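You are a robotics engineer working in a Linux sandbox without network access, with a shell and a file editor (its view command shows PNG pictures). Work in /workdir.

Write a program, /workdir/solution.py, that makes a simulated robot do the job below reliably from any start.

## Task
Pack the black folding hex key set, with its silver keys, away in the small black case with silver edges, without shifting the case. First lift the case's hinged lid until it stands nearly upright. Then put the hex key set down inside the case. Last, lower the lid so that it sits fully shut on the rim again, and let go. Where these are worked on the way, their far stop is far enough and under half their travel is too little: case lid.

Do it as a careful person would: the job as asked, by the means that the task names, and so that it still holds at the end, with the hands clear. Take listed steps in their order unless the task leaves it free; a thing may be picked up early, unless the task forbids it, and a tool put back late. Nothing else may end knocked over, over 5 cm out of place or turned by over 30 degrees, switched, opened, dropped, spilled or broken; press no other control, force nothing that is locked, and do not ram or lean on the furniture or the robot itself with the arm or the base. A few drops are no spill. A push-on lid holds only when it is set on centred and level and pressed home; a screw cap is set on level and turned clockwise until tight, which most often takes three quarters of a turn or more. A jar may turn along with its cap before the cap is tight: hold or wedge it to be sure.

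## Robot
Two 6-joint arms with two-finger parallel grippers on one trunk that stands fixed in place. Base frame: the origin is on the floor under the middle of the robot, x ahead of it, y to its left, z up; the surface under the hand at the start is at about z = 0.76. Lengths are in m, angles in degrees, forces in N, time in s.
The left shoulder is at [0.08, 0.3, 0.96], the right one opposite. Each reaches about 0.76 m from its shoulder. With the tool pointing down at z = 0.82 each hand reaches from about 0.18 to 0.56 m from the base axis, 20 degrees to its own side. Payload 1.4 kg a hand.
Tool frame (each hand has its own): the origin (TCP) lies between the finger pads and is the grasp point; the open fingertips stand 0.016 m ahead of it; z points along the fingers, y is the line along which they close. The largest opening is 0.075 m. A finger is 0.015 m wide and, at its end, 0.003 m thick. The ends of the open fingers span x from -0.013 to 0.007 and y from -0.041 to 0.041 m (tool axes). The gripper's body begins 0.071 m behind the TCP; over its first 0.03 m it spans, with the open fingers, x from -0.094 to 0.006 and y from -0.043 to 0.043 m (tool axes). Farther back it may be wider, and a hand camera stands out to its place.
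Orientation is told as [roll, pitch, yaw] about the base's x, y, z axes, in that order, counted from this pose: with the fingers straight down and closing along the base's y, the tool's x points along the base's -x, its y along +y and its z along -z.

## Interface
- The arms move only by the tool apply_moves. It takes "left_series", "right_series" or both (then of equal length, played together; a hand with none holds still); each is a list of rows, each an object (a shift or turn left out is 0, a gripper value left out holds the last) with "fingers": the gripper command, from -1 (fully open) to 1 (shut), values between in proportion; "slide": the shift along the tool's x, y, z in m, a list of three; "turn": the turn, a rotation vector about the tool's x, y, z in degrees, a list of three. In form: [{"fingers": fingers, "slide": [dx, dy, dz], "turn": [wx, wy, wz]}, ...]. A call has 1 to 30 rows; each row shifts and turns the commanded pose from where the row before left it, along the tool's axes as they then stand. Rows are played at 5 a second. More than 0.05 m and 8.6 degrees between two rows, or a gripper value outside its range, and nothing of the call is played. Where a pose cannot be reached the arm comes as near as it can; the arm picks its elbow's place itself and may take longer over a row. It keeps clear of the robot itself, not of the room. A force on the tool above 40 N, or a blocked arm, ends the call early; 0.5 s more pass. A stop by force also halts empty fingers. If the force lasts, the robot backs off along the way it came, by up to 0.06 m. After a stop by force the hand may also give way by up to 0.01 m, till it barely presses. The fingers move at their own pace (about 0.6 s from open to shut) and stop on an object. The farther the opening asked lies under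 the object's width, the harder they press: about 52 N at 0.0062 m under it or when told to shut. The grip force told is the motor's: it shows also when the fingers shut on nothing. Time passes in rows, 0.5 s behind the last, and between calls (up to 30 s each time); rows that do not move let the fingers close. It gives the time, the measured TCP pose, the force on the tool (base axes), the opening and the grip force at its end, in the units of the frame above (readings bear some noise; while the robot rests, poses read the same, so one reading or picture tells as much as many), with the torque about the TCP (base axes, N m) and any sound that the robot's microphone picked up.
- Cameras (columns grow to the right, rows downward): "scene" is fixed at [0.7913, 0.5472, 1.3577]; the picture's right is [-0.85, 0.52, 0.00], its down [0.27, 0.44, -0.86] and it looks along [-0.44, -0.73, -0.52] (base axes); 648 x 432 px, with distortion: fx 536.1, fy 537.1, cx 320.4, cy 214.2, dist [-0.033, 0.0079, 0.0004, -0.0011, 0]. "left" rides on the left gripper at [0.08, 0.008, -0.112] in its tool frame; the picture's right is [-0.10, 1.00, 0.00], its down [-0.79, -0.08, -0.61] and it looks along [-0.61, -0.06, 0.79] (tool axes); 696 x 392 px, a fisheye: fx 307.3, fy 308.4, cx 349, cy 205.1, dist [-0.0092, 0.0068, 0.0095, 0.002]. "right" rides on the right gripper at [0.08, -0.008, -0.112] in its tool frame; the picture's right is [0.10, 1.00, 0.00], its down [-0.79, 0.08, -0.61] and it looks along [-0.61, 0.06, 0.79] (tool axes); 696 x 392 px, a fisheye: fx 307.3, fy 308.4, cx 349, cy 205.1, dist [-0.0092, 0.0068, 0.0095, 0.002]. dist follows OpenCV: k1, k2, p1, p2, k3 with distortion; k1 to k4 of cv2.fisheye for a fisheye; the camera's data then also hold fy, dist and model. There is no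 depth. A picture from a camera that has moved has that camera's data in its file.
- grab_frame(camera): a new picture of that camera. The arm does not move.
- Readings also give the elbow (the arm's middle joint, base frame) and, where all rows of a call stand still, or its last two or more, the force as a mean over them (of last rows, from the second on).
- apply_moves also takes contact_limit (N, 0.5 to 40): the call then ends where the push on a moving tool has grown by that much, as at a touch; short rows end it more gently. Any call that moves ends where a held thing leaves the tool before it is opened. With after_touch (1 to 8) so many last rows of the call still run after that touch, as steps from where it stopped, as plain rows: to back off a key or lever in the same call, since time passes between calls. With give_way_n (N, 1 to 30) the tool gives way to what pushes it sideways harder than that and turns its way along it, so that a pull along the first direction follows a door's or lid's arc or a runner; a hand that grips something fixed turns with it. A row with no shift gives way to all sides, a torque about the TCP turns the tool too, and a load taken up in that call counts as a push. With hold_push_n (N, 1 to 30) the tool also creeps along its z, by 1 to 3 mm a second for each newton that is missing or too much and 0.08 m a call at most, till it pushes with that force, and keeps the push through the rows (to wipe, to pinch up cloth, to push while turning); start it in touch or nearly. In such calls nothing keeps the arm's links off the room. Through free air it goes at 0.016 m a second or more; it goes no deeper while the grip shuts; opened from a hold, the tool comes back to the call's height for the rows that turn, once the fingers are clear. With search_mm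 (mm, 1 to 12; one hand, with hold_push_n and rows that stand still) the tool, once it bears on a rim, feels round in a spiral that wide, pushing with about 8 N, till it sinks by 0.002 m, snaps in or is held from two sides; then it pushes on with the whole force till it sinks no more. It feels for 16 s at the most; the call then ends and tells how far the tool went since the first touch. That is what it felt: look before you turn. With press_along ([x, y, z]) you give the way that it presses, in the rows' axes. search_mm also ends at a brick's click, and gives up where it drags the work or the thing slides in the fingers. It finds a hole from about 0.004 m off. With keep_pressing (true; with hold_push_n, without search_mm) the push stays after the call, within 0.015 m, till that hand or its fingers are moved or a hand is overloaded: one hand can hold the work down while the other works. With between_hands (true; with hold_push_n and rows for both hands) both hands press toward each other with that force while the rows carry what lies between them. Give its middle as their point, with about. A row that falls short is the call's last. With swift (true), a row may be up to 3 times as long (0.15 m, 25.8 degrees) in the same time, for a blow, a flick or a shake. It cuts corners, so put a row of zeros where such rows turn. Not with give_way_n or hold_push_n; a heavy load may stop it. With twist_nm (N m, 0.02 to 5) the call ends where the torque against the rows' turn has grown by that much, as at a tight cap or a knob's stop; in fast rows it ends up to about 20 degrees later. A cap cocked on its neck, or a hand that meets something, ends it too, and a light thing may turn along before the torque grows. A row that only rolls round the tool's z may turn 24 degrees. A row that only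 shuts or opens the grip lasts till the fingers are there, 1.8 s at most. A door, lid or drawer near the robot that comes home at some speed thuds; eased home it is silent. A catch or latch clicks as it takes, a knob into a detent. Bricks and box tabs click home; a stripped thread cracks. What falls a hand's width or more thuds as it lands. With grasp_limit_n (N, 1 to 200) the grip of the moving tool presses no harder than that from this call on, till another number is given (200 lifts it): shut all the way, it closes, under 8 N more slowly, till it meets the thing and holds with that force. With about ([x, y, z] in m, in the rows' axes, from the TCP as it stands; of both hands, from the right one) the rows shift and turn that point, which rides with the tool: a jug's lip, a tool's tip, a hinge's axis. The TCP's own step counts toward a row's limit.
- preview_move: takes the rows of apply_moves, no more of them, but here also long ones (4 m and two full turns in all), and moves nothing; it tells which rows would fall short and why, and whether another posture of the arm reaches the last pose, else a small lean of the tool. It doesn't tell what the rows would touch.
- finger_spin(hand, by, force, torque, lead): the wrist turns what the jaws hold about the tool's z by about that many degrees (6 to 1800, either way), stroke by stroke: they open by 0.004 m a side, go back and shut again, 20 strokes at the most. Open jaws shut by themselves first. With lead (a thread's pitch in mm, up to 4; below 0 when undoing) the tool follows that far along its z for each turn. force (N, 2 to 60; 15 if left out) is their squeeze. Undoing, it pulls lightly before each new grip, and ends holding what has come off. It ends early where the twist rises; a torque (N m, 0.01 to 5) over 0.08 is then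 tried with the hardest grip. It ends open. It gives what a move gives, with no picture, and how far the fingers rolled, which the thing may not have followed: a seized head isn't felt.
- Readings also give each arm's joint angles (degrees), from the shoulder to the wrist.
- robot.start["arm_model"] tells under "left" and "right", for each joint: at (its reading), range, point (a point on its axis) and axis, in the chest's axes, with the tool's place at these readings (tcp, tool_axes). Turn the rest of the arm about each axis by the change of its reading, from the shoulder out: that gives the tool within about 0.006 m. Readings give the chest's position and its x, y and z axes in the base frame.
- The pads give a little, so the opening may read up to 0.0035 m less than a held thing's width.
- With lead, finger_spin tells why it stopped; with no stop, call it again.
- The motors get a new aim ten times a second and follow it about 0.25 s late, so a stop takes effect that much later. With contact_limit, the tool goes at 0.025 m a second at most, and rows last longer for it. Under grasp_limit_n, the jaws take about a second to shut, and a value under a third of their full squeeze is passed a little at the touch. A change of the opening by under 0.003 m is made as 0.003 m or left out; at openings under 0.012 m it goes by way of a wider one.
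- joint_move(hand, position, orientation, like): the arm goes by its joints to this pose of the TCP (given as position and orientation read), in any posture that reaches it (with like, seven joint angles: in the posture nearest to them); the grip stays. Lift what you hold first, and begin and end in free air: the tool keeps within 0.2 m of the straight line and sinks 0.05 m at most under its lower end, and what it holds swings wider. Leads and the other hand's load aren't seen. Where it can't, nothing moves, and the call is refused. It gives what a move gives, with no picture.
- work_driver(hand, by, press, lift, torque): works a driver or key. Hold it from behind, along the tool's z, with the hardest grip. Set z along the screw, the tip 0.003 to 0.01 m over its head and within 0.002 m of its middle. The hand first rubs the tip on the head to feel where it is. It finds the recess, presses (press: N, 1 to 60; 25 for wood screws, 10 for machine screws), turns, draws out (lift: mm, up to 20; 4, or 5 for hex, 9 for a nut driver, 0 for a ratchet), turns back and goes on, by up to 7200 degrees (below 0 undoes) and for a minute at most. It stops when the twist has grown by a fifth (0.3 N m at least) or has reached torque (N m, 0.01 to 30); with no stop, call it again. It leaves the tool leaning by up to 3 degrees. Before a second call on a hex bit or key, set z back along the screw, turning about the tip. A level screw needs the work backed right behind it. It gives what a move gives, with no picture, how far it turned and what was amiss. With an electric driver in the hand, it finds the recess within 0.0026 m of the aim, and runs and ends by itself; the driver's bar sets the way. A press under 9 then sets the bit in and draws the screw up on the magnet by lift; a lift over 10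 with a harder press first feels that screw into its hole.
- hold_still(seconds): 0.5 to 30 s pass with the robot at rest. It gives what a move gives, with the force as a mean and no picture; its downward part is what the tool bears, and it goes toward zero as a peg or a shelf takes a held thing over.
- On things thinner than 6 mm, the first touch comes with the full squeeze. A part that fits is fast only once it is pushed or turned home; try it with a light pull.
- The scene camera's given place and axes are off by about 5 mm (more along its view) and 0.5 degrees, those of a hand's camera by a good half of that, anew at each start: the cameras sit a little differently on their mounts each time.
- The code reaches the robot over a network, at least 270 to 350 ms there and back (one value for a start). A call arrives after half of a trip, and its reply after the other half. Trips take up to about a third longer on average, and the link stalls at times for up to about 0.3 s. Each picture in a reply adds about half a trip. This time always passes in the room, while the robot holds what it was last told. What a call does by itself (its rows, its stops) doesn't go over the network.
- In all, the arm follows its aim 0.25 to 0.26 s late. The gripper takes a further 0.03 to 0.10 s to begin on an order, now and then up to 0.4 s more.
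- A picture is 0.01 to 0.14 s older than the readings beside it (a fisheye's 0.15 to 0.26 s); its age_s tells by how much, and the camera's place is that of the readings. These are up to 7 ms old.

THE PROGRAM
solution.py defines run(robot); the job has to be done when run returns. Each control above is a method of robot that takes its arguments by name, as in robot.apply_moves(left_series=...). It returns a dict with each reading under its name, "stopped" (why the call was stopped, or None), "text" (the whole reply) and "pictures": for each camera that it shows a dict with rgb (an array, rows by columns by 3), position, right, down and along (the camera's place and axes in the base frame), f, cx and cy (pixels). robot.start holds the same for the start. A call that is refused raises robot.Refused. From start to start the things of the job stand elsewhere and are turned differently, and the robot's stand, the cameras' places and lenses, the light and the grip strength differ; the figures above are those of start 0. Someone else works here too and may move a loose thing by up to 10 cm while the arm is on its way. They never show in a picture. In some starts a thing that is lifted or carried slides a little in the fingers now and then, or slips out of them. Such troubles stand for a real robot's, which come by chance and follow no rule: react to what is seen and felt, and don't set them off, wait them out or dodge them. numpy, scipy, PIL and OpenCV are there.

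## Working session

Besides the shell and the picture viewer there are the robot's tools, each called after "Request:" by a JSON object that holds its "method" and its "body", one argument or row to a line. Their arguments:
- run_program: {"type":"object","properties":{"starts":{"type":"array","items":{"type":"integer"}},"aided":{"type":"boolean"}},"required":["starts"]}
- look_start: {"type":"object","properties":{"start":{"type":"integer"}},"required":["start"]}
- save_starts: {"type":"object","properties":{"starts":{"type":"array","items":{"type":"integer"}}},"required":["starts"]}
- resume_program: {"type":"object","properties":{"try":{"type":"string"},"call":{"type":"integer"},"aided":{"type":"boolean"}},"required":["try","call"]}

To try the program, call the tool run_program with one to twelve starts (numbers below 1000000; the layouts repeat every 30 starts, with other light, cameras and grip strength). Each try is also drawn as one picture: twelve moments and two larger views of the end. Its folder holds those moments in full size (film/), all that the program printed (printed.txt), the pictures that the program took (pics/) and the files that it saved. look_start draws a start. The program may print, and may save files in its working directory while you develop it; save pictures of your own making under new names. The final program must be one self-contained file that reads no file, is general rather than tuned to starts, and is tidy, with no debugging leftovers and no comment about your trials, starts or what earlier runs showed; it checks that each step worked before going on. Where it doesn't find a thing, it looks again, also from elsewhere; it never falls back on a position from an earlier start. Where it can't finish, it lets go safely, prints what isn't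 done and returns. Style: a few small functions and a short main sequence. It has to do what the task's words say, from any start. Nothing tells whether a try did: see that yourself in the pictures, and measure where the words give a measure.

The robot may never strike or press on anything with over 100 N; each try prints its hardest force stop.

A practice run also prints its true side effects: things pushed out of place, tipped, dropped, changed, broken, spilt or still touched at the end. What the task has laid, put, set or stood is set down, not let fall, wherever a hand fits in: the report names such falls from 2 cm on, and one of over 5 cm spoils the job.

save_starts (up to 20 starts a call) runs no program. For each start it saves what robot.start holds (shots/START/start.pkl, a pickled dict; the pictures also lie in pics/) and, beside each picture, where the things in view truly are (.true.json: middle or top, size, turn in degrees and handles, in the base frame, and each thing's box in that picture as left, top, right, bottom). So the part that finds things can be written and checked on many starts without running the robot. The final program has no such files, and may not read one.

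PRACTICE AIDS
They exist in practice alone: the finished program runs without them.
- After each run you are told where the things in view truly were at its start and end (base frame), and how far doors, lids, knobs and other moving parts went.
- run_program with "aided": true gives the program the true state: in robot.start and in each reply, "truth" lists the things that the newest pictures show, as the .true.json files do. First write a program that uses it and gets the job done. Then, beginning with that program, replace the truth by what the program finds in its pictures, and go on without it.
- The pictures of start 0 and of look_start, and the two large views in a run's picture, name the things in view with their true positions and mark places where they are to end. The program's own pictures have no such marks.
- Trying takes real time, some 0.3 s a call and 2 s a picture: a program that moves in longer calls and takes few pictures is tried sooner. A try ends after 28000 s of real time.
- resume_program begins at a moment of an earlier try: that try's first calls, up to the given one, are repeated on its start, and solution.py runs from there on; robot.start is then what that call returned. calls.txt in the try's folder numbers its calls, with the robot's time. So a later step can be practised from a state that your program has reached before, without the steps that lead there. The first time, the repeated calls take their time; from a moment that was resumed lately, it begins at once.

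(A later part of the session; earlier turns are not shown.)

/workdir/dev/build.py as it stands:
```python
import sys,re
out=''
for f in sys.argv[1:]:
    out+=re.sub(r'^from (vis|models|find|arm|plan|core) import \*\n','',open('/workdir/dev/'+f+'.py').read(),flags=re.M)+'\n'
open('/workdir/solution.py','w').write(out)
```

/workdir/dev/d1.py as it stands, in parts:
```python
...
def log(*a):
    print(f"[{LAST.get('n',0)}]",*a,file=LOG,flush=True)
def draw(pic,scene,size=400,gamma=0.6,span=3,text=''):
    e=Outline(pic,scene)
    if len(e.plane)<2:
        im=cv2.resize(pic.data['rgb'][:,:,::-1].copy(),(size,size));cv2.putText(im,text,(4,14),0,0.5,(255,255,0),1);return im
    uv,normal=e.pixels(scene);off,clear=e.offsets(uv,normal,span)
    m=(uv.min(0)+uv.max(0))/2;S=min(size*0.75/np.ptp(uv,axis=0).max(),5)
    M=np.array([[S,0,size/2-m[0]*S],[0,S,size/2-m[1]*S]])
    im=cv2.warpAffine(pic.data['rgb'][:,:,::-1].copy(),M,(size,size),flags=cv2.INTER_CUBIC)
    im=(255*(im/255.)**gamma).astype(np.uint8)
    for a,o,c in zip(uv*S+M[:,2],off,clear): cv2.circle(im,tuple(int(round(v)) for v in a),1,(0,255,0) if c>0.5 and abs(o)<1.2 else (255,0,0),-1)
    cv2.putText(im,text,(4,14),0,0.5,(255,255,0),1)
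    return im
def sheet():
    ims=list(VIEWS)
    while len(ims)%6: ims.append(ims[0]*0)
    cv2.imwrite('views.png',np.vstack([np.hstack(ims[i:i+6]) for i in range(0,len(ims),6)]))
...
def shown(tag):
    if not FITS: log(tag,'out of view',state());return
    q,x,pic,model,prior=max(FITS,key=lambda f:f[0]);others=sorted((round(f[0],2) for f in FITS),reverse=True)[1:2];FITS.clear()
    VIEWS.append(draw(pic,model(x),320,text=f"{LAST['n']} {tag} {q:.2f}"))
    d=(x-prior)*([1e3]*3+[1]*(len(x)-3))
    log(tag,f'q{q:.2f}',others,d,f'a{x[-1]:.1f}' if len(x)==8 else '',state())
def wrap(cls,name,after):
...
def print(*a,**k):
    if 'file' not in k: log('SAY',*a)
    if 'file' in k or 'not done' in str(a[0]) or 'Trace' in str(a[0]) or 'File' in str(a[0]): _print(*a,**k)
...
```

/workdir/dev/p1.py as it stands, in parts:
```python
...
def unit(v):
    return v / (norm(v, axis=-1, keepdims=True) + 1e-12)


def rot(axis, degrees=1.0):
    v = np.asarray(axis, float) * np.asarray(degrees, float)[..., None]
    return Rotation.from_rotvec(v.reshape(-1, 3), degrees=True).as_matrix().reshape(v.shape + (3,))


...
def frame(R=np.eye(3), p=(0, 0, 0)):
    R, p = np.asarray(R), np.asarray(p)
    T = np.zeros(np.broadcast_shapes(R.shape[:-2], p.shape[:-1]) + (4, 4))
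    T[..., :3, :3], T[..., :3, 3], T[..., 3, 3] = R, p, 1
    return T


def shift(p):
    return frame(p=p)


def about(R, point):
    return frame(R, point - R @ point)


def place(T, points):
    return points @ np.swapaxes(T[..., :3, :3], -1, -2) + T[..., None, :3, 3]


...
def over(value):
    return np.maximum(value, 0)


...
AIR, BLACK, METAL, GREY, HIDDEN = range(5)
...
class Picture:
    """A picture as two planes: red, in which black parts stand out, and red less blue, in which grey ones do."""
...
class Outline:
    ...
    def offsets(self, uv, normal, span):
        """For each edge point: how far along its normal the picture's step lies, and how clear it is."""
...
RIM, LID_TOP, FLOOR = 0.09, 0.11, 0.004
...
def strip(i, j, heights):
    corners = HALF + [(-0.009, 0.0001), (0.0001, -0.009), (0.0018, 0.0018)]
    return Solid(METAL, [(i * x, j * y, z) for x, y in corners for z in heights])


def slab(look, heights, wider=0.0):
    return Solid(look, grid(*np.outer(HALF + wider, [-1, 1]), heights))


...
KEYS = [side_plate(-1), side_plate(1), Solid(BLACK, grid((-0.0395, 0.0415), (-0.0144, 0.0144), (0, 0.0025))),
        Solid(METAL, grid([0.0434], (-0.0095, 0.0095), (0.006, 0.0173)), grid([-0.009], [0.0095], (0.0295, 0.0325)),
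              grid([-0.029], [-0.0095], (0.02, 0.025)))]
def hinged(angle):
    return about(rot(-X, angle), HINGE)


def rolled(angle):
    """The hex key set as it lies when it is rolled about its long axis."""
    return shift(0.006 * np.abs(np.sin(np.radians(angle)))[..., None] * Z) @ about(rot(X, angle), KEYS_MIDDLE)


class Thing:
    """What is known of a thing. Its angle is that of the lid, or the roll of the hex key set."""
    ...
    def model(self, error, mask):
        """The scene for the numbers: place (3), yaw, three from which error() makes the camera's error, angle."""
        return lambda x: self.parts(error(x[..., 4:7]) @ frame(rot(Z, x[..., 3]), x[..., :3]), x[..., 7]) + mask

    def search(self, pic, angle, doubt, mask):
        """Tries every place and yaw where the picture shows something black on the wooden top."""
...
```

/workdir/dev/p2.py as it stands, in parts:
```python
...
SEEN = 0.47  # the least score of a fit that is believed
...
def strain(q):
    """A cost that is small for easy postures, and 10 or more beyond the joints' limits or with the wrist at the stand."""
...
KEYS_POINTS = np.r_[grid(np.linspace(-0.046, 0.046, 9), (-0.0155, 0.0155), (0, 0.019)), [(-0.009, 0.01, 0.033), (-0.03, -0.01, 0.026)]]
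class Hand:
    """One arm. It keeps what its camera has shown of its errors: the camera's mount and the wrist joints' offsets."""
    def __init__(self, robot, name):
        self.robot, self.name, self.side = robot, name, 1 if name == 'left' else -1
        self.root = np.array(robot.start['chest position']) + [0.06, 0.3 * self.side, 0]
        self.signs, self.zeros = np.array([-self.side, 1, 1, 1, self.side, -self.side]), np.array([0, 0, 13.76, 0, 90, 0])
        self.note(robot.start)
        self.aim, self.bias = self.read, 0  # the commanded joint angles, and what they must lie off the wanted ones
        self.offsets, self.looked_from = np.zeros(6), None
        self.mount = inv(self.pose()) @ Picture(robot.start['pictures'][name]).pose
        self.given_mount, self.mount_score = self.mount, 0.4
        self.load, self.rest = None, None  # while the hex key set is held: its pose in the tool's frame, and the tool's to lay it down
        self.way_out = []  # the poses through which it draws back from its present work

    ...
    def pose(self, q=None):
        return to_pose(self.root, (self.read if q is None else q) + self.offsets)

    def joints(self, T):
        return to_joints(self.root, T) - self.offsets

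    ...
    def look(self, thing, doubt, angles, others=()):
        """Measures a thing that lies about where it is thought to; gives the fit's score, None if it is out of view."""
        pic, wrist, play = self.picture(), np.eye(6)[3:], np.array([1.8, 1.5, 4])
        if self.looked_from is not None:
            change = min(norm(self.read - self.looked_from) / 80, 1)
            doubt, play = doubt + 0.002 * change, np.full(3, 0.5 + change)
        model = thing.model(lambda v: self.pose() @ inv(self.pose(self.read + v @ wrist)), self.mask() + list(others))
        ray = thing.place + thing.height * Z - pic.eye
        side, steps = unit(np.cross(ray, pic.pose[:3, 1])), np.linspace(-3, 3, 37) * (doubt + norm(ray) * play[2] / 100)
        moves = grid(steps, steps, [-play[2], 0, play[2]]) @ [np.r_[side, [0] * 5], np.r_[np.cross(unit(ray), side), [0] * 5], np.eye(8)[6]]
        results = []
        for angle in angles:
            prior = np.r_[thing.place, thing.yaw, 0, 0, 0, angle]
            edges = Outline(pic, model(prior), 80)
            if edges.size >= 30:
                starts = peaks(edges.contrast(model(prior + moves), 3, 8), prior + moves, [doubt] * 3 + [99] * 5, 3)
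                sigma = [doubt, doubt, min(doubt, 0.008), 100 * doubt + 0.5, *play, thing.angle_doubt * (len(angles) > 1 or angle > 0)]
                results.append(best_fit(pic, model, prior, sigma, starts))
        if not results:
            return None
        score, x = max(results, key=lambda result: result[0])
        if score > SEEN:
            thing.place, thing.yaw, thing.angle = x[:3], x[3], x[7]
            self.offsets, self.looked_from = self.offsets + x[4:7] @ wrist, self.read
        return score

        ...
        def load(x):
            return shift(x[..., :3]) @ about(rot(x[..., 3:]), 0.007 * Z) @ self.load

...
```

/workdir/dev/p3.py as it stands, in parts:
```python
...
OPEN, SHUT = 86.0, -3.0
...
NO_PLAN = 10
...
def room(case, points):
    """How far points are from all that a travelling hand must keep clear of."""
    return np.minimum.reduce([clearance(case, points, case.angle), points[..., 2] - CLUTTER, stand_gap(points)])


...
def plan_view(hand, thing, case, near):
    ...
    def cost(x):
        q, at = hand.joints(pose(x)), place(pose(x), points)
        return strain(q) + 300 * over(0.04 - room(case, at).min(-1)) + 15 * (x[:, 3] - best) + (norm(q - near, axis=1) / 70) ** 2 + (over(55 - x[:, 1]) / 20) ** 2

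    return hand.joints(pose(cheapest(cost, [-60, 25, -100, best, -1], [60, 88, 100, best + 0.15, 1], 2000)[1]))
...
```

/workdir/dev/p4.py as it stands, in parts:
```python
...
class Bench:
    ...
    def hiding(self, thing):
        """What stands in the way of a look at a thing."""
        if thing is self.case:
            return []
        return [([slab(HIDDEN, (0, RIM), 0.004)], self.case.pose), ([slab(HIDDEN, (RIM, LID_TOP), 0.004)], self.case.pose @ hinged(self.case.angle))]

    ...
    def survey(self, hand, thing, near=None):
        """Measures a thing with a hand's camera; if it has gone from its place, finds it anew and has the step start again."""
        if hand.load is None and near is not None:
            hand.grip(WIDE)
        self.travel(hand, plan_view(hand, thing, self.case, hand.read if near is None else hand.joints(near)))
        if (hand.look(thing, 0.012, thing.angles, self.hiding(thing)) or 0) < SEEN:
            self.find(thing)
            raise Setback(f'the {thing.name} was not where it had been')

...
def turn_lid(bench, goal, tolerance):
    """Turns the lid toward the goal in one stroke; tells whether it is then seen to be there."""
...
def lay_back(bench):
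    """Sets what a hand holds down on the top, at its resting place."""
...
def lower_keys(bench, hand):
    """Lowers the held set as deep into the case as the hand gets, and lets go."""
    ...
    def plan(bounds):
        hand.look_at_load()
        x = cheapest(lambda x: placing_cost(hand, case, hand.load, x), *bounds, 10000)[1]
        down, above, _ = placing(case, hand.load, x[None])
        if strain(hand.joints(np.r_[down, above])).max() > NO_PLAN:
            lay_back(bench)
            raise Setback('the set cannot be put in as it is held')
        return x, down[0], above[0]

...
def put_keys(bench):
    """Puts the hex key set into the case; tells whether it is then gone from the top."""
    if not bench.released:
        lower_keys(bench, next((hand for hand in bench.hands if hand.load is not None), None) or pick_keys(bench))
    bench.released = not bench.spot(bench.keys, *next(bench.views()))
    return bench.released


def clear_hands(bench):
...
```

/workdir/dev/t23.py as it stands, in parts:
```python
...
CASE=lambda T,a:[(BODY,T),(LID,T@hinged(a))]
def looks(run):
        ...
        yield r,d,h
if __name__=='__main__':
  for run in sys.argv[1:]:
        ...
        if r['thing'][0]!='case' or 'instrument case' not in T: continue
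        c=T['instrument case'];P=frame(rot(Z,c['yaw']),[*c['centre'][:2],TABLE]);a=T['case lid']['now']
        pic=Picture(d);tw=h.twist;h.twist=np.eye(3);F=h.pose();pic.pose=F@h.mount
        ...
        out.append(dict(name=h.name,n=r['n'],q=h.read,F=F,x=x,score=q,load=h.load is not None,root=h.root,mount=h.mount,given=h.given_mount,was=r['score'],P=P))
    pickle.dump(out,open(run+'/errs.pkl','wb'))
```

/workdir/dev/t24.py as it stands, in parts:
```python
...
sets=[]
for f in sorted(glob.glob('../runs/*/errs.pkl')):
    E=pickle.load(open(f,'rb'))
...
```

```bash
cd /workdir/dev; export OMP_NUM_THREADS=1 OPENBLAS_NUM_THREADS=1
cat > sub.py <<'E'
def sub(f,*pairs):
    s=open('/workdir/dev/'+f).read()
    for a,b in pairs:
        assert s.count(a)==1,(f,a,s.count(a))
        s=s.replace(a,b)
    open('/workdir/dev/'+f,'w').write(s)
E
python3 - <<'E'
from sub import sub
sub('p2.py',("score, x = max(results, key=lambda result: result[0])\n        if score > SEEN:","score, x = max(results, key=lambda result: result[0] - 0.001 * min(abs(result[1][7] - thing.angle), 50))\n        if score > SEEN:"))
sub('p3.py',
('''        return strain(q) + 300 * over(0.04 - room(case, at).min(-1)) + 15 * (x[:, 3] - best) + (norm(q - near, axis=1) / 70) ** 2 + (over(55 - x[:, 1]) / 20) ** 2
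''','''        square_on = np.abs(unit(place(pose(x), hand.mount[:3, 3])[:, 0] - middle) @ (case.pose @ hinged(case.angle))[:3, 2]) * (thing is case)
        poor = 15 * (x[:, 3] - best) + (over(55 - x[:, 1]) / 20) ** 2 + 15 * over(square_on - 0.8)
        return strain(q) + 300 * over(0.04 - room(case, at).min(-1)) + poor + (norm(q - near, axis=1) / 70) ** 2
'''))
sub('p4.py',
("        if (hand.look(thing, 0.012, thing.angles, self.hiding(thing)) or 0) < SEEN:","        if (hand.look(thing, 0.012, thing.angles if hand.load is None else [thing.angle], self.hiding(thing)) or 0) < SEEN:"),
('''        if strain(hand.joints(np.r_[down, above])).max() > NO_PLAN:
''','''        lowest = place(inv(case.pose) @ down[0] @ hand.load, KEYS_POINTS)[:, 2].min()
        if strain(hand.joints(np.r_[down, above])).max() > NO_PLAN or lowest > RIM + 0.01:
'''),
('''    if not bench.released:
        lower_keys(''','''    if not bench.released:
        if bench.case.angle < OPEN - 12:
            lay_back(bench)
            turn_lid(bench, OPEN, 6)
            return False
        lower_keys('''))
E
cat > t27.py <<'E'
# replay the looks of runs with the present look()
import t23
from t23 import *
np.set_printoptions(formatter={'float':lambda v:f'{v:.1f}'})
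def replay(run,verbose=False):
    errs={e['n']:e for e in pickle.load(open(run+'/errs.pkl','rb'))}
    things={'case':Thing('case',CASE,0.135,0.055,5),'hex key set':Thing('hex key set',lambda T,a:[(KEYS,T@rolled(a))],0.05,0.01,0)}
    hands={};after={};out=[]
    for r,d,h0 in looks(run):
        h=hands.setdefault(h0.name,h0)
        if h is h0: h.offsets,h.looked_from=np.zeros(6),None
        for k in('read','gap','load','mount'): setattr(h,k,getattr(h0,k))
        def picture(d=d,h=h):
            p=Picture(d);p.pose=h.pose()@h.mount;return p
        h.picture=picture
        n,p,y,a=r['thing'];t=things[n]
        if n not in after or norm(after[n][0]-p)>1e-9: t.place,t.yaw=p,y
        if n not in after or after[n][2]!=a: t.angle=a
        if h.load is not None and 'case lid' in r['truth']: t.angle=r['truth']['case lid']['now']-2
        after[n]=r['after'];c=things['case']
        others=[] if n=='case' else [([slab(HIDDEN,(0,RIM),0.004)],c.pose),([slab(HIDDEN,(RIM,LID_TOP),0.004)],c.pose@hinged(c.angle))]
        s=h.look(t,r['doubt'],r['angles'] if len(r['angles'])>1 and h.load is None else [t.angle],others)
        e=errs.get(r['n']);err=None
        if e and e['score']>0.65 and s:
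            A=shift(e['x'][:3])@about(rot(e['x'][3:6]),e['F'][:3,3])@e['F']
            tip=place(inv(t.pose)@h.pose(),0.013*Z)[0]-place(inv(e['P']@frame(rot(Z,e['x'][6])))@A,0.013*Z)[0];err=tip*1e3
        da=t.angle-r['truth']['case lid']['now'] if n=='case' and 'case lid' in r['truth'] else 0
        out.append((r['n'],h.name[0],n[:4],r['doubt'],h.load is not None,r['score'],s,err,da,e and e['score']))
    return out
if __name__=='__main__':
  for run in sys.argv[1:]:
    o=replay('../runs/'+run);pickle.dump(o,open(f'/tmp/rep_{run}.pkl','wb'))
E
cat > t28.py <<'E'
import pickle,glob,numpy as np
np.set_printoptions(formatter={'float':lambda v:f'{v:.1f}'})
A=[]
for f in sorted(glob.glob('/tmp/rep_*.pkl')):
    for o in pickle.load(open(f,'rb')):
        n,h,t,d,ld,was,s,err,da,ts=o;A.append(o)
        if s is not None and (s<0.55 or abs(da)>4 or (err is not None and d<0.01 and np.linalg.norm(err)>5)): print(f[9:20],n,h,t,d,'L'*ld,f'{was or 0:.2f}>{s:.2f}/{ts or 0:.2f}',err,f'{da:.0f}')
for name,m in(('near',lambda o:o[3]<0.01 and not o[4]),('nearL',lambda o:o[3]<0.01 and o[4]),('far',lambda o:o[3]>0.01)):
    S=[o for o in A if m(o) and o[6] is not None and o[2]=='case']
    print(name,len(S),'was %.2f now %.2f'%(np.mean([o[5] or 0 for o in S]),np.mean([o[6] for o in S])),np.percentile([np.linalg.norm(o[7]) for o in S if o[7] is not None],[50,90,100]))
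E
(python3 t27.py 018_start20 017_start{0,9} 018_start6 & python3 t27.py 018_start{9,28} 017_start{25,29}; wait); python3 t28.py
```

```text
017_start0. 38 l case 0.003  0.74>0.80/0.80 [0.3 5.0 2.9] 3
017_start0. 97 r hex  0.012  0.29>0.31/0.00 None 0
017_start0. 101 r hex  0.012  0.40>0.40/0.00 None 0
017_start0. 105 r hex  0.012  0.41>0.41/0.00 None 0
017_start0. 109 r hex  0.012  0.30>0.32/0.00 None 0
017_start0. 113 r hex  0.012  0.39>0.41/0.00 None 0
017_start0. 117 r hex  0.012  0.20>0.19/0.00 None 0
017_start0. 121 r hex  0.012  0.40>0.40/0.00 None 0
017_start25 12 r case 0.003  0.11>0.03/0.00 None 0
017_start25 22 r case 0.003  0.72>0.86/0.81 [-0.1 -3.2 -5.3] 0
017_start25 42 l case 0.012  0.97>0.96/0.97 [0.5 3.5 -3.0] 6
017_start25 46 l case 0.003  0.00>0.68/0.00 None 6
017_start25 48 l case 0.003  0.00>0.00/0.00 None 6
017_start25 52 l case 0.012  0.88>0.87/0.87 [0.4 3.4 -2.3] 5
017_start25 56 l case 0.003  0.28>0.60/0.00 None 4
017_start25 58 l case 0.003  0.00>0.60/0.00 None 4
017_start25 125 l case 0.003 L 0.63>0.84/0.85 [-0.3 -8.5 -5.2] -5
017_start25 129 l case 0.003 L 0.70>0.77/0.78 [-0.4 -6.3 -5.9] -5
017_start9. 81 l case 0.003 L 0.68>0.72/0.74 [3.1 -1.8 3.8] -1
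018_start20 194 l case 0.012 L 0.53>0.59/0.63 None -4
018_start20 206 l case 0.012 L 0.00>0.00/0.65 None -2
018_start20 216 l case 0.012 L 0.33>0.29/0.76 [4.1 12.7 -3.3] -2
018_start28 13 l case 0.003  0.72>0.72/0.83 [0.4 -3.8 -4.0] 0
018_start28 15 l case 0.003  0.68>0.68/0.84 [-0.2 -3.7 -5.0] 0
018_start28 33 l case 0.012  0.94>0.92/0.87 [-1.0 1.6 -2.7] 8
018_start9. 124 r hex  0.003  0.65>0.54/0.00 None 0
018_start9. 126 r hex  0.003  0.66>0.52/0.00 None 0
near 59 was 0.62 now 0.74 [1.5 4.5 6.2]
nearL 19 was 0.55 now 0.75 [2.3 7.0 10.0]
far 72 was 0.79 now 0.81 [1.4 4.9 14.9]
```

```bash
cd /workdir/dev; export OMP_NUM_THREADS=1 OPENBLAS_NUM_THREADS=1
cat > t29.py <<'E'
import t27,t23,t9
from t27 import *
src=open('d1.py').read();exec(src[src.index('def draw'):src.index('def sheet')])
ims=[];FITS=[];old=t9.best_fit
def bf(pic,model,*a,**k):
    r=old(pic,model,*a,**k);FITS.append((r,pic,model,a[0]));return r
t9.best_fit=bf
for a in sys.argv[1:]:
    run,ns=a.split(':');ns=list(map(int,ns.split(',')));recs=[r['n'] for r in pickle.load(open(f'../runs/{run}/looks.pkl','rb'))];k=[0]
    ol=Hand.look
    def look(h,*a,**kw):
        FITS.clear();s=ol(h,*a,**kw);n=recs[k[0]];k[0]+=1
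        if n in ns and FITS:
            (q,x),pic,model,prior=max(FITS,key=lambda f:f[0][0]);ims.append(draw(pic,model(x),480,text=f'{run[9:]}:{n} {q:.2f}'));print(run,n,f'{q:.2f}',(x-prior)*([1e3]*3+[1]*5),h.offsets[3:],h.read.round())
        if n>=max(ns): raise StopIteration
        return s
    Hand.look=look
    try: replay('../runs/'+run)
    except (StopIteration,RuntimeError): pass
    Hand.look=ol
while len(ims)%4: ims.append(ims[0]*0)
cv2.imwrite('../viz/a.png',np.vstack([np.hstack(ims[i:i+4]) for i in range(0,len(ims),4)]))
E
python3 t29.py 018_start28:9,13,33 017_start25:22,42,46,125,129
```

```text
018_start28 13 0.72 [-2.7 -1.6 0.7 0.0 -0.4 0.5 0.3 0.0] [2.1 0.1 -1.4] [-23.0 60.0 37.0 10.0 -22.0 15.0]
018_start28 33 0.92 [-3.3 4.4 1.3 0.0 -0.2 -0.6 -0.4 -2.4] [1.9 -0.6 -1.8] [-21.0 41.0 49.0 34.0 -10.0 19.0]
017_start25 22 0.86 [-0.1 0.2 -0.5 0.0 -0.1 -0.0 0.0 0.0] [3.8 -0.4 -4.1] [30.0 60.0 35.0 11.0 -22.0 20.0]
017_start25 42 0.96 [6.3 -1.4 -3.3 -0.3 4.1 -0.4 1.2 6.0] [4.1 -0.4 1.2] [-32.0 35.0 50.0 42.0 15.0 -16.0]
017_start25 46 0.68 [-4.2 -0.2 2.2 0.2 -0.5 -0.1 0.2 0.5] [3.6 -0.6 1.4] [-38.0 46.0 53.0 6.0 35.0 -20.0]
017_start25 125 0.84 [1.2 -3.7 4.0 -0.3 0.7 0.5 -0.1 -3.3] [6.5 0.2 0.4] [-16.0 60.0 15.0 42.0 -11.0 -38.0]
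017_start25 129 0.77 [-0.6 2.2 -1.9 -0.1 -0.3 0.0 0.0 -2.6] [6.2 0.2 0.4] [-15.0 59.0 26.0 32.0 -16.0 -41.0]
```

View /workdir/viz/a.png

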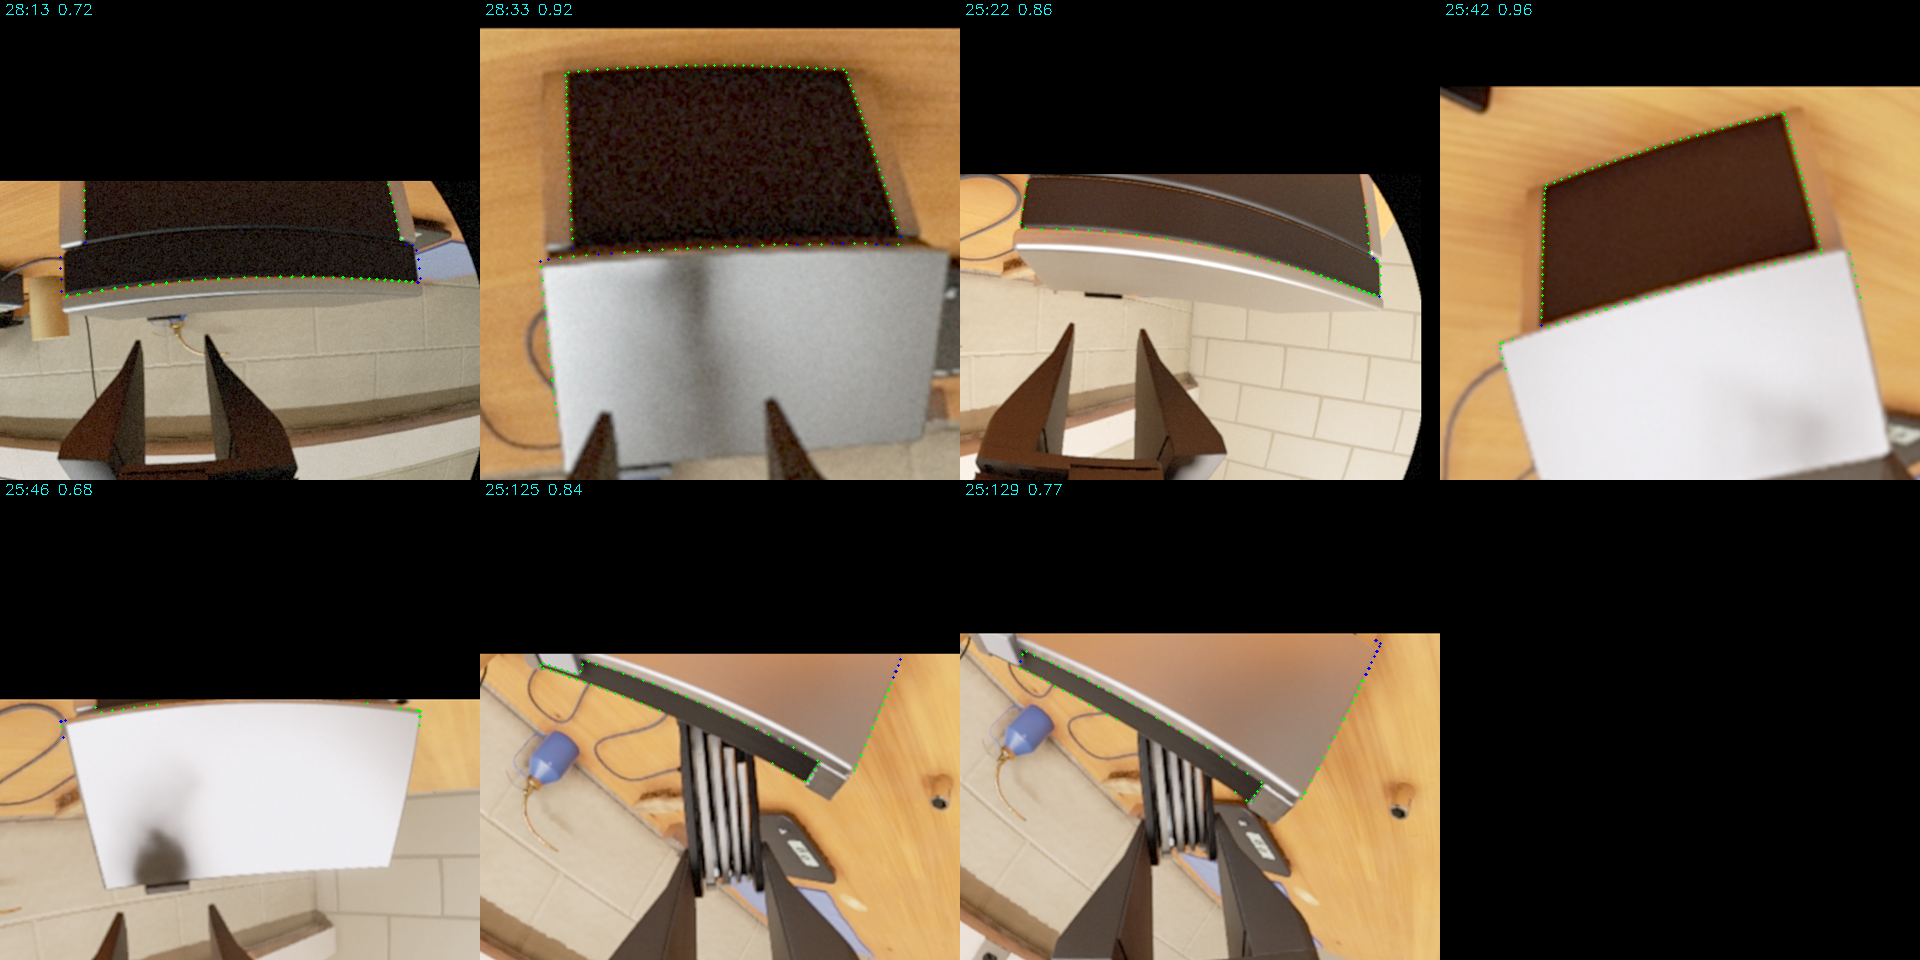

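```bash
cd /workdir/dev; export OMP_NUM_THREADS=1 OPENBLAS_NUM_THREADS=1
python3 - <<'E'
from sub import sub
sub('p2.py',("*play, thing.angle_doubt * (len(angles) > 1 or angle > 0)]","*play, 80 * doubt * thing.angle_doubt * (len(angles) > 1 or angle > 0)]"))
sub('d1.py',("log(tag,f'q{q:.2f}',others,d,","log(tag,f'q{q:.2f}',d,"))
E
(python3 t27.py 018_start20 017_start{0,9} 018_start6 & python3 t27.py 018_start{9,28} 017_start{25,29}; wait); python3 t28.py | tail -12; cd ..; python3 dev/build.py p1 p2 p3 p4 d1
cat > dev/rs.py <<'E'
# short summary of runs: strokes, messages, placing and end
import sys,re,subprocess
for f in sys.argv[1:]:
    s=subprocess.run(['python3','/workdir/dev/sl.py',f],capture_output=True,text=True).stdout.strip().split('\n')
    print(s[0],'|'.join(x.strip() for x in s[1:-1]));L=open(f+'/log.txt').read().split('\n');pl=''
    for i,l in enumerate(L):
        if 'placing' in l: pl=l
        if re.search('SAY (?!opening|shutting)|REFUSED|TEXT|regrasp',l): print('   ',l[:130])
        if 'grip 0.039' in l:
            b=re.search('lid .*',L[i-1]);a=re.search('lid .*',l);print('   ',pl,'\n       before',b and b[0],'\n       after ',a and a[0])
    print('   ',s[-1])
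E
```

```text
018_start20 194 l case 0.012 L 0.53>0.59/0.63 None -4
018_start20 206 l case 0.012 L 0.00>0.00/0.65 None -2
018_start20 216 l case 0.012 L 0.33>0.30/0.76 [4.1 12.5 -3.3] -2
018_start28 13 l case 0.003  0.72>0.72/0.83 [0.4 -3.8 -4.0] 0
018_start28 15 l case 0.003  0.68>0.68/0.84 [-0.2 -3.7 -5.0] 0
018_start28 33 l case 0.012  0.94>0.94/0.87 [-0.9 1.5 -2.1] 10
018_start28 164 l case 0.003  0.79>0.82/0.84 [0.8 -4.5 -2.4] -2
018_start9. 140 r case 0.003 L 0.50>0.54/0.62 None -2
018_start9. 144 r case 0.003 L 0.50>0.55/0.64 None -2
near 59 was 0.62 now 0.76 [1.4 4.5 6.2]
nearL 19 was 0.55 now 0.73 [2.9 5.8 8.0]
far 72 was 0.79 now 0.81 [1.6 4.9 15.1]
```

Request:
{"method": "run_program", "body": {
  "starts": [20,8,25,23],
  "aided": true
}}

```text
start 20: the program ran to its end; ended at 251 s after 132 calls; force stops 0; side effects: none; picture: runs/019_start20/film.png
truly, at the start (base frame, m): case lid middle [0.682, 0.116, 0.861], turned to -0.0 degrees (shut 0.0, open 88.0); folding hex key set middle [0.501, 0.076, 0.77], turned 6.0 degrees; instrument case middle [0.682, 0.117, 0.805], turned 62.0 degrees; mode switch middle [0.42, -0.315, 0.823], slid to 0.0 (shut 0.0, open 0.016); cycle key middle [0.447, -0.286, 0.82], slid to -0.0 (shut 0.0, open 0.003); driver power switch middle [0.45, -0.345, 0.823], slid to 0.0 (shut 0.0, open 0.016); close key middle [0.47, -0.262, 0.82], slid to -0.0 (shut 0.0, open 0.003); claw driver middle [0.467, -0.297, 0.788], turned -135.0 degrees; open key middle [0.494, -0.239, 0.82], slid to -0.0 (shut 0.0, open 0.003); steel base plate middle [0.319, -0.421, 0.766], turned -135.0 degrees; wooden test cylinder middle [0.619, -0.343, 0.815], turned -135.0 degrees; printed wedge middle [0.276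, -0.134, 0.764], turned -135.0 degrees; thinnest hex key middle [0.515, 0.086, 0.782], turned to 17.0 degrees (shut 0.0, open 180.0); thin hex key middle [0.512, 0.081, 0.782], turned to 13.0 degrees (shut 0.0, open 180.0); thick hex key middle [0.509, 0.076, 0.781], turned to 9.0 degrees (shut 0.0, open 180.0); thickest hex key middle [0.506, 0.069, 0.779], turned to 3.8 degrees (shut 0.0, open 180.0)
truly, at the end (base frame, m): case lid middle [0.679, 0.12, 0.861], turned to -0.0 degrees (shut 0.0, open 88.0); instrument case middle [0.679, 0.12, 0.805], turned 58.0 degrees; mode switch middle [0.42, -0.315, 0.823], slid to 0.0 (shut 0.0, open 0.016); cycle key middle [0.447, -0.286, 0.82], slid to -0.0 (shut 0.0, open 0.003); driver power switch middle [0.45, -0.345, 0.823], slid to 0.0 (shut 0.0, open 0.016); close key middle [0.47, -0.262, 0.82], slid to -0.0 (shut 0.0, open 0.003); open key middle [0.494, -0.239, 0.82], slid to -0.0 (shut 0.0, open 0.003); steel base plate middle [0.319, -0.421, 0.766], turned -135.0 degrees; claw driver middle [0.467, -0.297, 0.788], turned -135.0 degrees; printed wedge middle [0.276, -0.134, 0.764], turned -135.0 degrees; plain carton middle [0.378, -0.658, 1.02], turned -107.0 degrees; supply carton middle [0.388, -0.654, 0.894], turned -107.0 degrees; flat mailer middle [0.403, -0.576, 0.781], turned -107.0 degrees; wooden test cylinder middle [0.619, -0.343, 0.815], turned -135.0 degrees; driver mains cord middle [0.667, -0.416, 0.917]
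truly, parts that move: case lid turns from 0 (shut) to 88 (open) degrees: -0 at the start, -0 to 87.9 on the way, -0 at the end; mode switch slides from 0 (shut) to 16 (open) mm: 0 at the start, 0 to 0 on the way, 0 at the end; cycle key slides from 0 (shut) to 3 (open) mm: -0 at the start, -0 to -0 on the way, -0 at the end; driver power switch slides from 0 (shut) to 16 (open) mm: 0 at the start, 0 to 0 on the way, 0 at the end; close key slides from 0 (shut) to 3 (open) mm: -0 at the start, -0 to -0 on the way, -0 at the end; open key slides from 0 (shut) to 3 (open) mm: -0 at the start, -0 to -0 on the way, -0 at the end; thinnest hex key turns from 0 (shut) to 180 (open) degrees: 17 at the start, 16.7 to 17 on the way, 16.7 at the end; thin hex key turns from 0 (shut) to 180 (open) degrees: 13 at the start, 12.4 to 13 on the way, 12.4 at the end

start 8: the program ran to its end; ended at 465 s after 262 calls; force stops 0; side effects: none; picture: runs/019_start8/film.png
truly, at the start (base frame, m): case lid middle [0.728, 0.059, 0.861], turned to -0.0 degrees (shut 0.0, open 88.0); folding hex key set middle [0.554, -0.016, 0.77], turned 95.0 degrees; instrument case middle [0.728, 0.059, 0.805], turned 93.0 degrees; cycle key middle [0.482, -0.392, 0.82], slid to -0.0 (shut 0.0, open 0.003); close key middle [0.506, -0.368, 0.82], slid to -0.0 (shut 0.0, open 0.003); mode switch middle [0.455, -0.421, 0.823], slid to 0.0 (shut 0.0, open 0.016); open key middle [0.529, -0.345, 0.82], slid to -0.0 (shut 0.0, open 0.003); printed wedge middle [0.312, -0.24, 0.764], turned -135.0 degrees; claw driver middle [0.502, -0.403, 0.788], turned -135.0 degrees; driver power switch middle [0.485, -0.451, 0.823], slid to 0.0 (shut 0.0, open 0.016); steel base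 plate middle [0.354, -0.527, 0.766], turned -135.0 degrees; wooden test cylinder middle [0.654, -0.449, 0.815], turned -135.0 degrees; thin hex key middle [0.549, -0.005, 0.782], turned to 13.0 degrees (shut 0.0, open 180.0); thick hex key middle [0.555, -0.008, 0.781], turned to 9.0 degrees (shut 0.0, open 180.0); thinnest hex key middle [0.544, -0.002, 0.782], turned to 17.0 degrees (shut 0.0, open 180.0); thickest hex key middle [0.561, -0.011, 0.779], turned to 3.8 degrees (shut 0.0, open 180.0)
truly, at the end (base frame, m): case lid middle [0.673, 0.053, 0.888], turned to 85.1 degrees (shut 0.0, open 88.0); folding hex key set middle [0.531, -0.03, 0.77], turned 98.0 degrees; instrument case middle [0.718, 0.057, 0.805], turned 95.0 degrees; printed wedge middle [0.312, -0.24, 0.764], turned -135.0 degrees; mode switch middle [0.455, -0.421, 0.823], slid to 0.0 (shut 0.0, open 0.016); cycle key middle [0.482, -0.392, 0.82], slid to -0.0 (shut 0.0, open 0.003); close key middle [0.506, -0.368, 0.82], slid to -0.0 (shut 0.0, open 0.003); driver power switch middle [0.485, -0.451, 0.823], slid to 0.0 (shut 0.0, open 0.016); open key middle [0.529, -0.345, 0.82], slid to -0.0 (shut 0.0, open 0.003); claw driver middle [0.502, -0.403, 0.788], turned -135.0 degrees; steel base plate middle [0.354, -0.527, 0.766], turned -135.0 degrees
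truly, parts that move: case lid turns from 0 (shut) to 88 (open) degrees: -0 at the start, -0 to 85.1 on the way, 85.1 at the end; cycle key slides from 0 (shut) to 3 (open) mm: -0 at the start, -0 to -0 on the way, -0 at the end; close key slides from 0 (shut) to 3 (open) mm: -0 at the start, -0 to -0 on the way, -0 at the end; mode switch slides from 0 (shut) to 16 (open) mm: 0 at the start, 0 to 0 on the way, 0 at the end; open key slides from 0 (shut) to 3 (open) mm: -0 at the start, -0 to -0 on the way, -0 at the end; driver power switch slides from 0 (shut) to 16 (open) mm: 0 at the start, 0 to 0 on the way, 0 at the end; thin hex key turns from 0 (shut) to 180 (open) degrees: 13 at the start, 12.6 to 13 on the way, 12.6 at the end; thick hex key turns from 0 (shut) to 180 (open) degrees: 9 at the start, 6.7 to 9 on the way, 6.7 at the end
not done: putting the hex key set in, shutting the lid

start 25: the program ran to its end; ended at 405 s after 203 calls; force stops 1, the hardest at 40 N; side effects: meter case was pushed out of place; picture: runs/019_start25/film.png
truly, at the start (base frame, m): case lid middle [0.65, 0.025, 0.861], turned to -0.0 degrees (shut 0.0, open 88.0); folding hex key set middle [0.503, -0.042, 0.77], turned -147.0 degrees; instrument case middle [0.65, 0.025, 0.805], turned 89.0 degrees; mode switch middle [0.526, -0.351, 0.823], slid to 0.0 (shut 0.0, open 0.016); cycle key middle [0.553, -0.321, 0.82], slid to -0.0 (shut 0.0, open 0.003); printed wedge middle [0.383, -0.169, 0.764], turned -135.0 degrees; driver power switch middle [0.556, -0.38, 0.823], slid to 0.0 (shut 0.0, open 0.016); close key middle [0.576, -0.298, 0.82], slid to -0.0 (shut 0.0, open 0.003); steel base plate middle [0.425, -0.456, 0.766],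 turned -135.0 degrees; claw driver middle [0.573, -0.332, 0.788], turned -135.0 degrees; open key middle [0.6, -0.274, 0.82], slid to -0.0 (shut 0.0, open 0.003); thinnest hex key middle [0.495, -0.057, 0.782], turned to 17.0 degrees (shut 0.0, open 180.0); thin hex key middle [0.496, -0.052, 0.782], turned to 13.0 degrees (shut 0.0, open 180.0); thick hex key middle [0.496, -0.045, 0.781], turned to 9.0 degrees (shut 0.0, open 180.0); thickest hex key middle [0.496, -0.038, 0.779], turned to 3.8 degrees (shut 0.0, open 180.0); wooden test cylinder middle [0.725, -0.378, 0.815], turned -135.0 degrees
truly, at the end (base frame, m): case lid middle [0.622, 0.079, 0.861], turned to -0.0 degrees (shut 0.0, open 88.0); folding hex key set middle [0.625, 0.067, 0.775], turned 135.0 degrees; instrument case middle [0.622, 0.08, 0.805], turned 121.0 degrees; mode switch middle [0.526, -0.351, 0.823], slid to 0.0 (shut 0.0, open 0.016); printed wedge middle [0.383, -0.169, 0.764], turned -135.0 degrees; cycle key middle [0.553, -0.321, 0.82], slid to -0.0 (shut 0.0, open 0.003); steel base plate middle [0.425, -0.456, 0.766], turned -135.0 degrees; driver power switch middle [0.556, -0.38, 0.823], slid to 0.0 (shut 0.0, open 0.016); close key middle [0.576, -0.298, 0.82], slid to -0.0 (shut 0.0, open 0.003); open key middle [0.6, -0.274, 0.82], slid to -0.0 (shut 0.0, open 0.003); claw driver middle [0.573, -0.332, 0.788], turned -135.0 degrees; plain carton middle [0.484, -0.694, 1.02], turned -107.0 degrees
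truly, parts that move: case lid turns from 0 (shut) to 88 (open) degrees: -0 at the start, -0 to 88 on the way, -0 at the end; mode switch slides from 0 (shut) to 16 (open) mm: 0 at the start, 0 to 0 on the way, 0 at the end; cycle key slides from 0 (shut) to 3 (open) mm: -0 at the start, -0 to -0 on the way, -0 at the end; driver power switch slides from 0 (shut) to 16 (open) mm: 0 at the start, 0 to 0 on the way, 0 at the end; close key slides from 0 (shut) to 3 (open) mm: -0 at the start, -0 to -0 on the way, -0 at the end; open key slides from 0 (shut) to 3 (open) mm: -0 at the start, -0 to -0 on the way, -0 at the end; thinnest hex key turns from 0 (shut) to 180 (open) degrees: 17 at the start, 16.6 to 17 on the way, 16.6 at the end; thin hex key turns from 0 (shut) to 180 (open) degrees: 13 at the start, 12.3 to 13 on the way, 12.3 at the end

start 23: the program ran to its end; ended at 290 s after 147 calls; force stops 0; side effects: none; picture: runs/019_start23/film.png
truly, at the start (base frame, m): case lid middle [0.73, 0.079, 0.861], turned to -0.0 degrees (shut 0.0, open 88.0); folding hex key set middle [0.653, 0.165, 0.77], turned 42.0 degrees; instrument case middle [0.73, 0.079, 0.805], turned 60.0 degrees; mode switch middle [0.455, -0.351, 0.823], slid to 0.0 (shut 0.0, open 0.016); cycle key middle [0.482, -0.321, 0.82], slid to -0.0 (shut 0.0, open 0.003); close key middle [0.506, -0.298, 0.82], slid to -0.0 (shut 0.0, open 0.003); driver power switch middle [0.485, -0.38, 0.823], slid to 0.0 (shut 0.0, open 0.016); claw driver middle [0.502, -0.332, 0.788], turned -135.0 degrees; open key middle [0.529, -0.274, 0.82], slid to -0.0 (shut 0.0, open 0.003); steel base plate middle [0.354, -0.456, 0.766], turned -135.0 degrees; printed wedge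 middle [0.312, -0.169, 0.764], turned -135.0 degrees; wooden test cylinder middle [0.654, -0.378, 0.815], turned -135.0 degrees; thinnest hex key middle [0.658, 0.181, 0.782], turned to 17.0 degrees (shut 0.0, open 180.0); thin hex key middle [0.658, 0.176, 0.782], turned to 13.0 degrees (shut 0.0, open 180.0); thick hex key middle [0.659, 0.169, 0.781], turned to 9.0 degrees (shut 0.0, open 180.0); thickest hex key middle [0.66, 0.162, 0.779], turned to 3.8 degrees (shut 0.0, open 180.0)
truly, at the end (base frame, m): case lid middle [0.722, 0.085, 0.861], turned to -0.0 degrees (shut 0.0, open 88.0); instrument case middle [0.722, 0.085, 0.805], turned 55.0 degrees; mode switch middle [0.455, -0.351, 0.823], slid to 0.0 (shut 0.0, open 0.016); cycle key middle [0.482, -0.321, 0.82], slid to -0.0 (shut 0.0, open 0.003); driver power switch middle [0.485, -0.38, 0.823], slid to 0.0 (shut 0.0, open 0.016); close key middle [0.506, -0.298, 0.82], slid to -0.0 (shut 0.0, open 0.003); printed wedge middle [0.312, -0.169, 0.764], turned -135.0 degrees; open key middle [0.529, -0.274, 0.82], slid to -0.0 (shut 0.0, open 0.003); steel base plate middle [0.354, -0.456, 0.766], turned -135.0 degrees; claw driver middle [0.502, -0.332, 0.788], turned -135.0 degrees; plain carton middle [0.413, -0.694, 1.02], turned -107.0 degrees
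truly, parts that move: case lid turns from 0 (shut) to 88 (open) degrees: -0 at the start, -0 to 84.5 on the way, -0 at the end; mode switch slides from 0 (shut) to 16 (open) mm: 0 at the start, 0 to 0 on the way, 0 at the end; cycle key slides from 0 (shut) to 3 (open) mm: -0 at the start, -0 to -0 on the way, -0 at the end; close key slides from 0 (shut) to 3 (open) mm: -0 at the start, -0 to -0 on the way, -0 at the end; driver power switch slides from 0 (shut) to 16 (open) mm: 0 at the start, 0 to 0 on the way, 0 at the end; open key slides from 0 (shut) to 3 (open) mm: -0 at the start, -0 to -0 on the way, -0 at the end; thinnest hex key turns from 0 (shut) to 180 (open) degrees: 17 at the start, 13.2 to 17 on the way, 13.2 at the end; thin hex key turns from 0 (shut) to 180 (open) degrees: 13 at the start, 9.7 to 13 on the way, 9.7 at the end
```

```bash
cd /workdir; python3 dev/rs.py runs/019_start{20,8,25,23} | cut -c1-330; grep "pickplan\|placing" runs/019_start8/log.txt | head -8;  grep "pickplan\|placing" runs/019_start25/log.txt | head
```

```text
== runs/019_start20 5 pinch l p-55 g47 -0->38 d[-0.  1.] y-1 z1 [the held thing left the tool]|26 lift r p-1 g86 38->87 d[1. 3.] y-2 z0|97 push l p44 g-3 88->-0 d[0. 0.] y0 z0
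    [32] REFUSED joint_move it found no way there; nothing moved
    [58] regrasp 35.5 left [4.9 -32.6 0.9 1.1 -81.3 -148.6 -119.2]
    [86] placing [-5.6 -27.8 -3.3 -17.6 -11.0] low 79 mid [-17.6 -11.0 109.6] 
       before lid 87 case [0.4 3.6 0.0] y-3 hex [-18.5 -10.0 110.0] y-4 t24 
       after  lid 88 case [1.2 4.1 0.0] y-4 hex [3.3 -10.9 15.0] y8 t0
    [132] end lid -0 case [1.2 4.1 0.0] y-4 hex [3.3 -10.9 15.0] y8 t0
== runs/019_start8 5 pinch l p-82 g47 -0->39 d[3. 4.] y-1 z1|37 lift l p2 g86 39->85 d[-5.  6.] y3 z0
    [43] REFUSED joint_move it found no way there; nothing moved
    [69] regrasp 47.4 right [-6.0 -36.7 0.7 -4.1 -50.1 -49.6 21.5]
    [91] SAY putting the hex key set in: the set cannot be put in as it is held
    [110] REFUSED joint_move it found no way there; nothing moved
    [116] REFUSED joint_move it found no way there; nothing moved
    [122] SAY putting the hex key set in: the set cannot be put in as it is held
    [147] SAY putting the hex key set in: the set cannot be put in as it is held
    [168] SAY putting the hex key set in: the set cannot be put in as it is held
    [202] SAY putting the hex key set in: the set cannot be put in as it is held
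    [224] SAY putting the hex key set in: the set cannot be put in as it is held
    [237] SAY putting the hex key set in: the hex key set was not clearly seen from close by
    [261] SAY putting the hex key set in: the set cannot be put in as it is held
    [262] SAY not done: putting the hex key set in, shutting the lid
    [262] end lid 85 case [-1.5 10.1 0.0] y2 hex [-70.4 193.9 10.0] y3 t0
== runs/019_start25 5 pinch r p-60 g47 -0->-0 d[0. 0.] y0 z0 [the case was not clearly seen from close]|14 pinch r p-65 g47 -0->43 d[-3.  3.] y-1 z0|43 lift l p-1 g86 43->81 d[-1.  5.] y4 z0|69 lift l p15 g86 81->88 d[-0.  2.] y2 z0|168 push r p38 g-3 88->-0 d[0. 0.] y0 z0
    [89] regrasp 26.1 right [2.4 30.0 -0.5 0.3 -2.1 9.8 -76.3]
    [113] SAY putting the hex key set in: stopped in row 2 (left hand): the force on the tool passed its limit at 40 N (the readings a
    [125] SAY putting the hex key set in: the case was not clearly seen from close by
    [137] SAY putting the hex key set in: the case was not clearly seen from close by
    [142] SAY putting the hex key set in: the case was not where it had been
    [157] placing [5.1 25.7 4.1 12.9 0.9] low 50 mid [12.9 0.9 79.1] 
       before lid 88 case [51.6 21.9 0.0] y29 hex [12.9 -1.2 70.0] y7 t34 
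       after  lid 88 case [51.6 21.9 0.0] y29 hex [-11.5 3.9 15.0] y14 t0
    [203] end lid -0 case [54.5 29.0 0.0] y32 hex [-12.7 4.1 15.0] y14 t0
== runs/019_start23 5 pinch l p-67 g47 -0->44 d[-2.  4.] y-1 z1|39 lift r p-4 g86 44->84 d[4. 6.] y-4 z0|113 push l p18 g-3 84->-0 d[-0.  1.] y0 z0
    [44] REFUSED joint_move it found no way there; nothing moved
    [68] regrasp 47.3 left [-12.8 -34.6 1.0 -8.6 -102.8 -135.4 -87.2]
    [86] REFUSED joint_move it found no way there; nothing moved
    [102] placing [-10.0 52.0 -150.8 -4.4 -18.1] low 95 mid [-4.4 -18.1 141.2] 
       before lid 84 case [1.7 9.1 0.0] y-5 hex [-1.7 -22.0 145.0] y-10 t118 
       after  lid 84 case [1.7 9.1 0.0] y-5 hex [-2.5 1.9 19.0] y5 t163
    [147] end lid -0 case [1.2 9.9 0.0] y-5 hex [-2.0 1.1 18.0] y5 t166
[67] pickplan left 59.7 [-36.9 43.0 -0.8 0.9 9.2 31.0 -20.4 6.8 -5.1]
[69] pickplan left 60.2 [-30.1 41.1 -0.9 -2.3 10.7 31.3 -20.2 14.7 -15.2]
[72] pickplan left 58.2 [-37.0 35.4 -1.0 -6.0 14.2 38.6 -14.3 19.9 -5.4]
[85] placing [18.5 32.8 -18.8 18.1 -12.6] low 110 mid [18.1 -12.6 147.0]
[93] pickplan right 58.0 [-1.6 -24.4 -0.4 -20.8 18.7 32.0 -93.1 -25.2 -13.1]
[95] pickplan right 60.7 [-9.6 -24.7 -0.2 0.4 15.2 47.6 -89.9 -29.2 -14.8]
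[108] placing [19.2 39.8 -89.2 -26.0 -13.9] low 97 mid [-26.0 -13.9 138.5]
[114] placing [7.3 48.8 -94.5 -29.5 -10.1] low 101 mid [-29.5 -10.1 146.7]
[87] pickplan left 29.7 [-15.6 28.9 -0.4 20.5 17.8 41.1 10.9 14.0 -14.0]
[89] pickplan left 32.0 [33.3 41.3 -0.2 16.1 6.8 23.1 -1.6 17.8 -10.4]
[92] pickplan left 31.2 [-2.4 20.2 -0.7 8.9 7.7 50.6 2.0 16.9 -12.9]
[103] placing [8.8 52.0 3.8 18.9 -11.5] low 56 mid [18.9 -11.5 98.7]
[108] placing [11.1 50.2 5.9 17.5 -10.6] low 58 mid [17.5 -10.6 100.0]
[114] placing [-4.0 35.2 -17.0 14.9 -20.0] low 91 mid [14.9 -20.0 129.1]
[119] placing [9.2 49.9 5.9 20.1 -13.8] low 57 mid [20.1 -13.8 99.4]
[126] placing [13.7 48.7 7.0 18.2 -17.1] low 68 mid [18.2 -17.1 110.1]
[131] placing [0.5 47.5 -0.0 15.9 -13.5] low 56 mid [15.9 -13.5 96.7]
[138] placing [5.5 35.4 4.3 -2.6 -15.1] low 69 mid [-2.6 -15.1 104.3]
```

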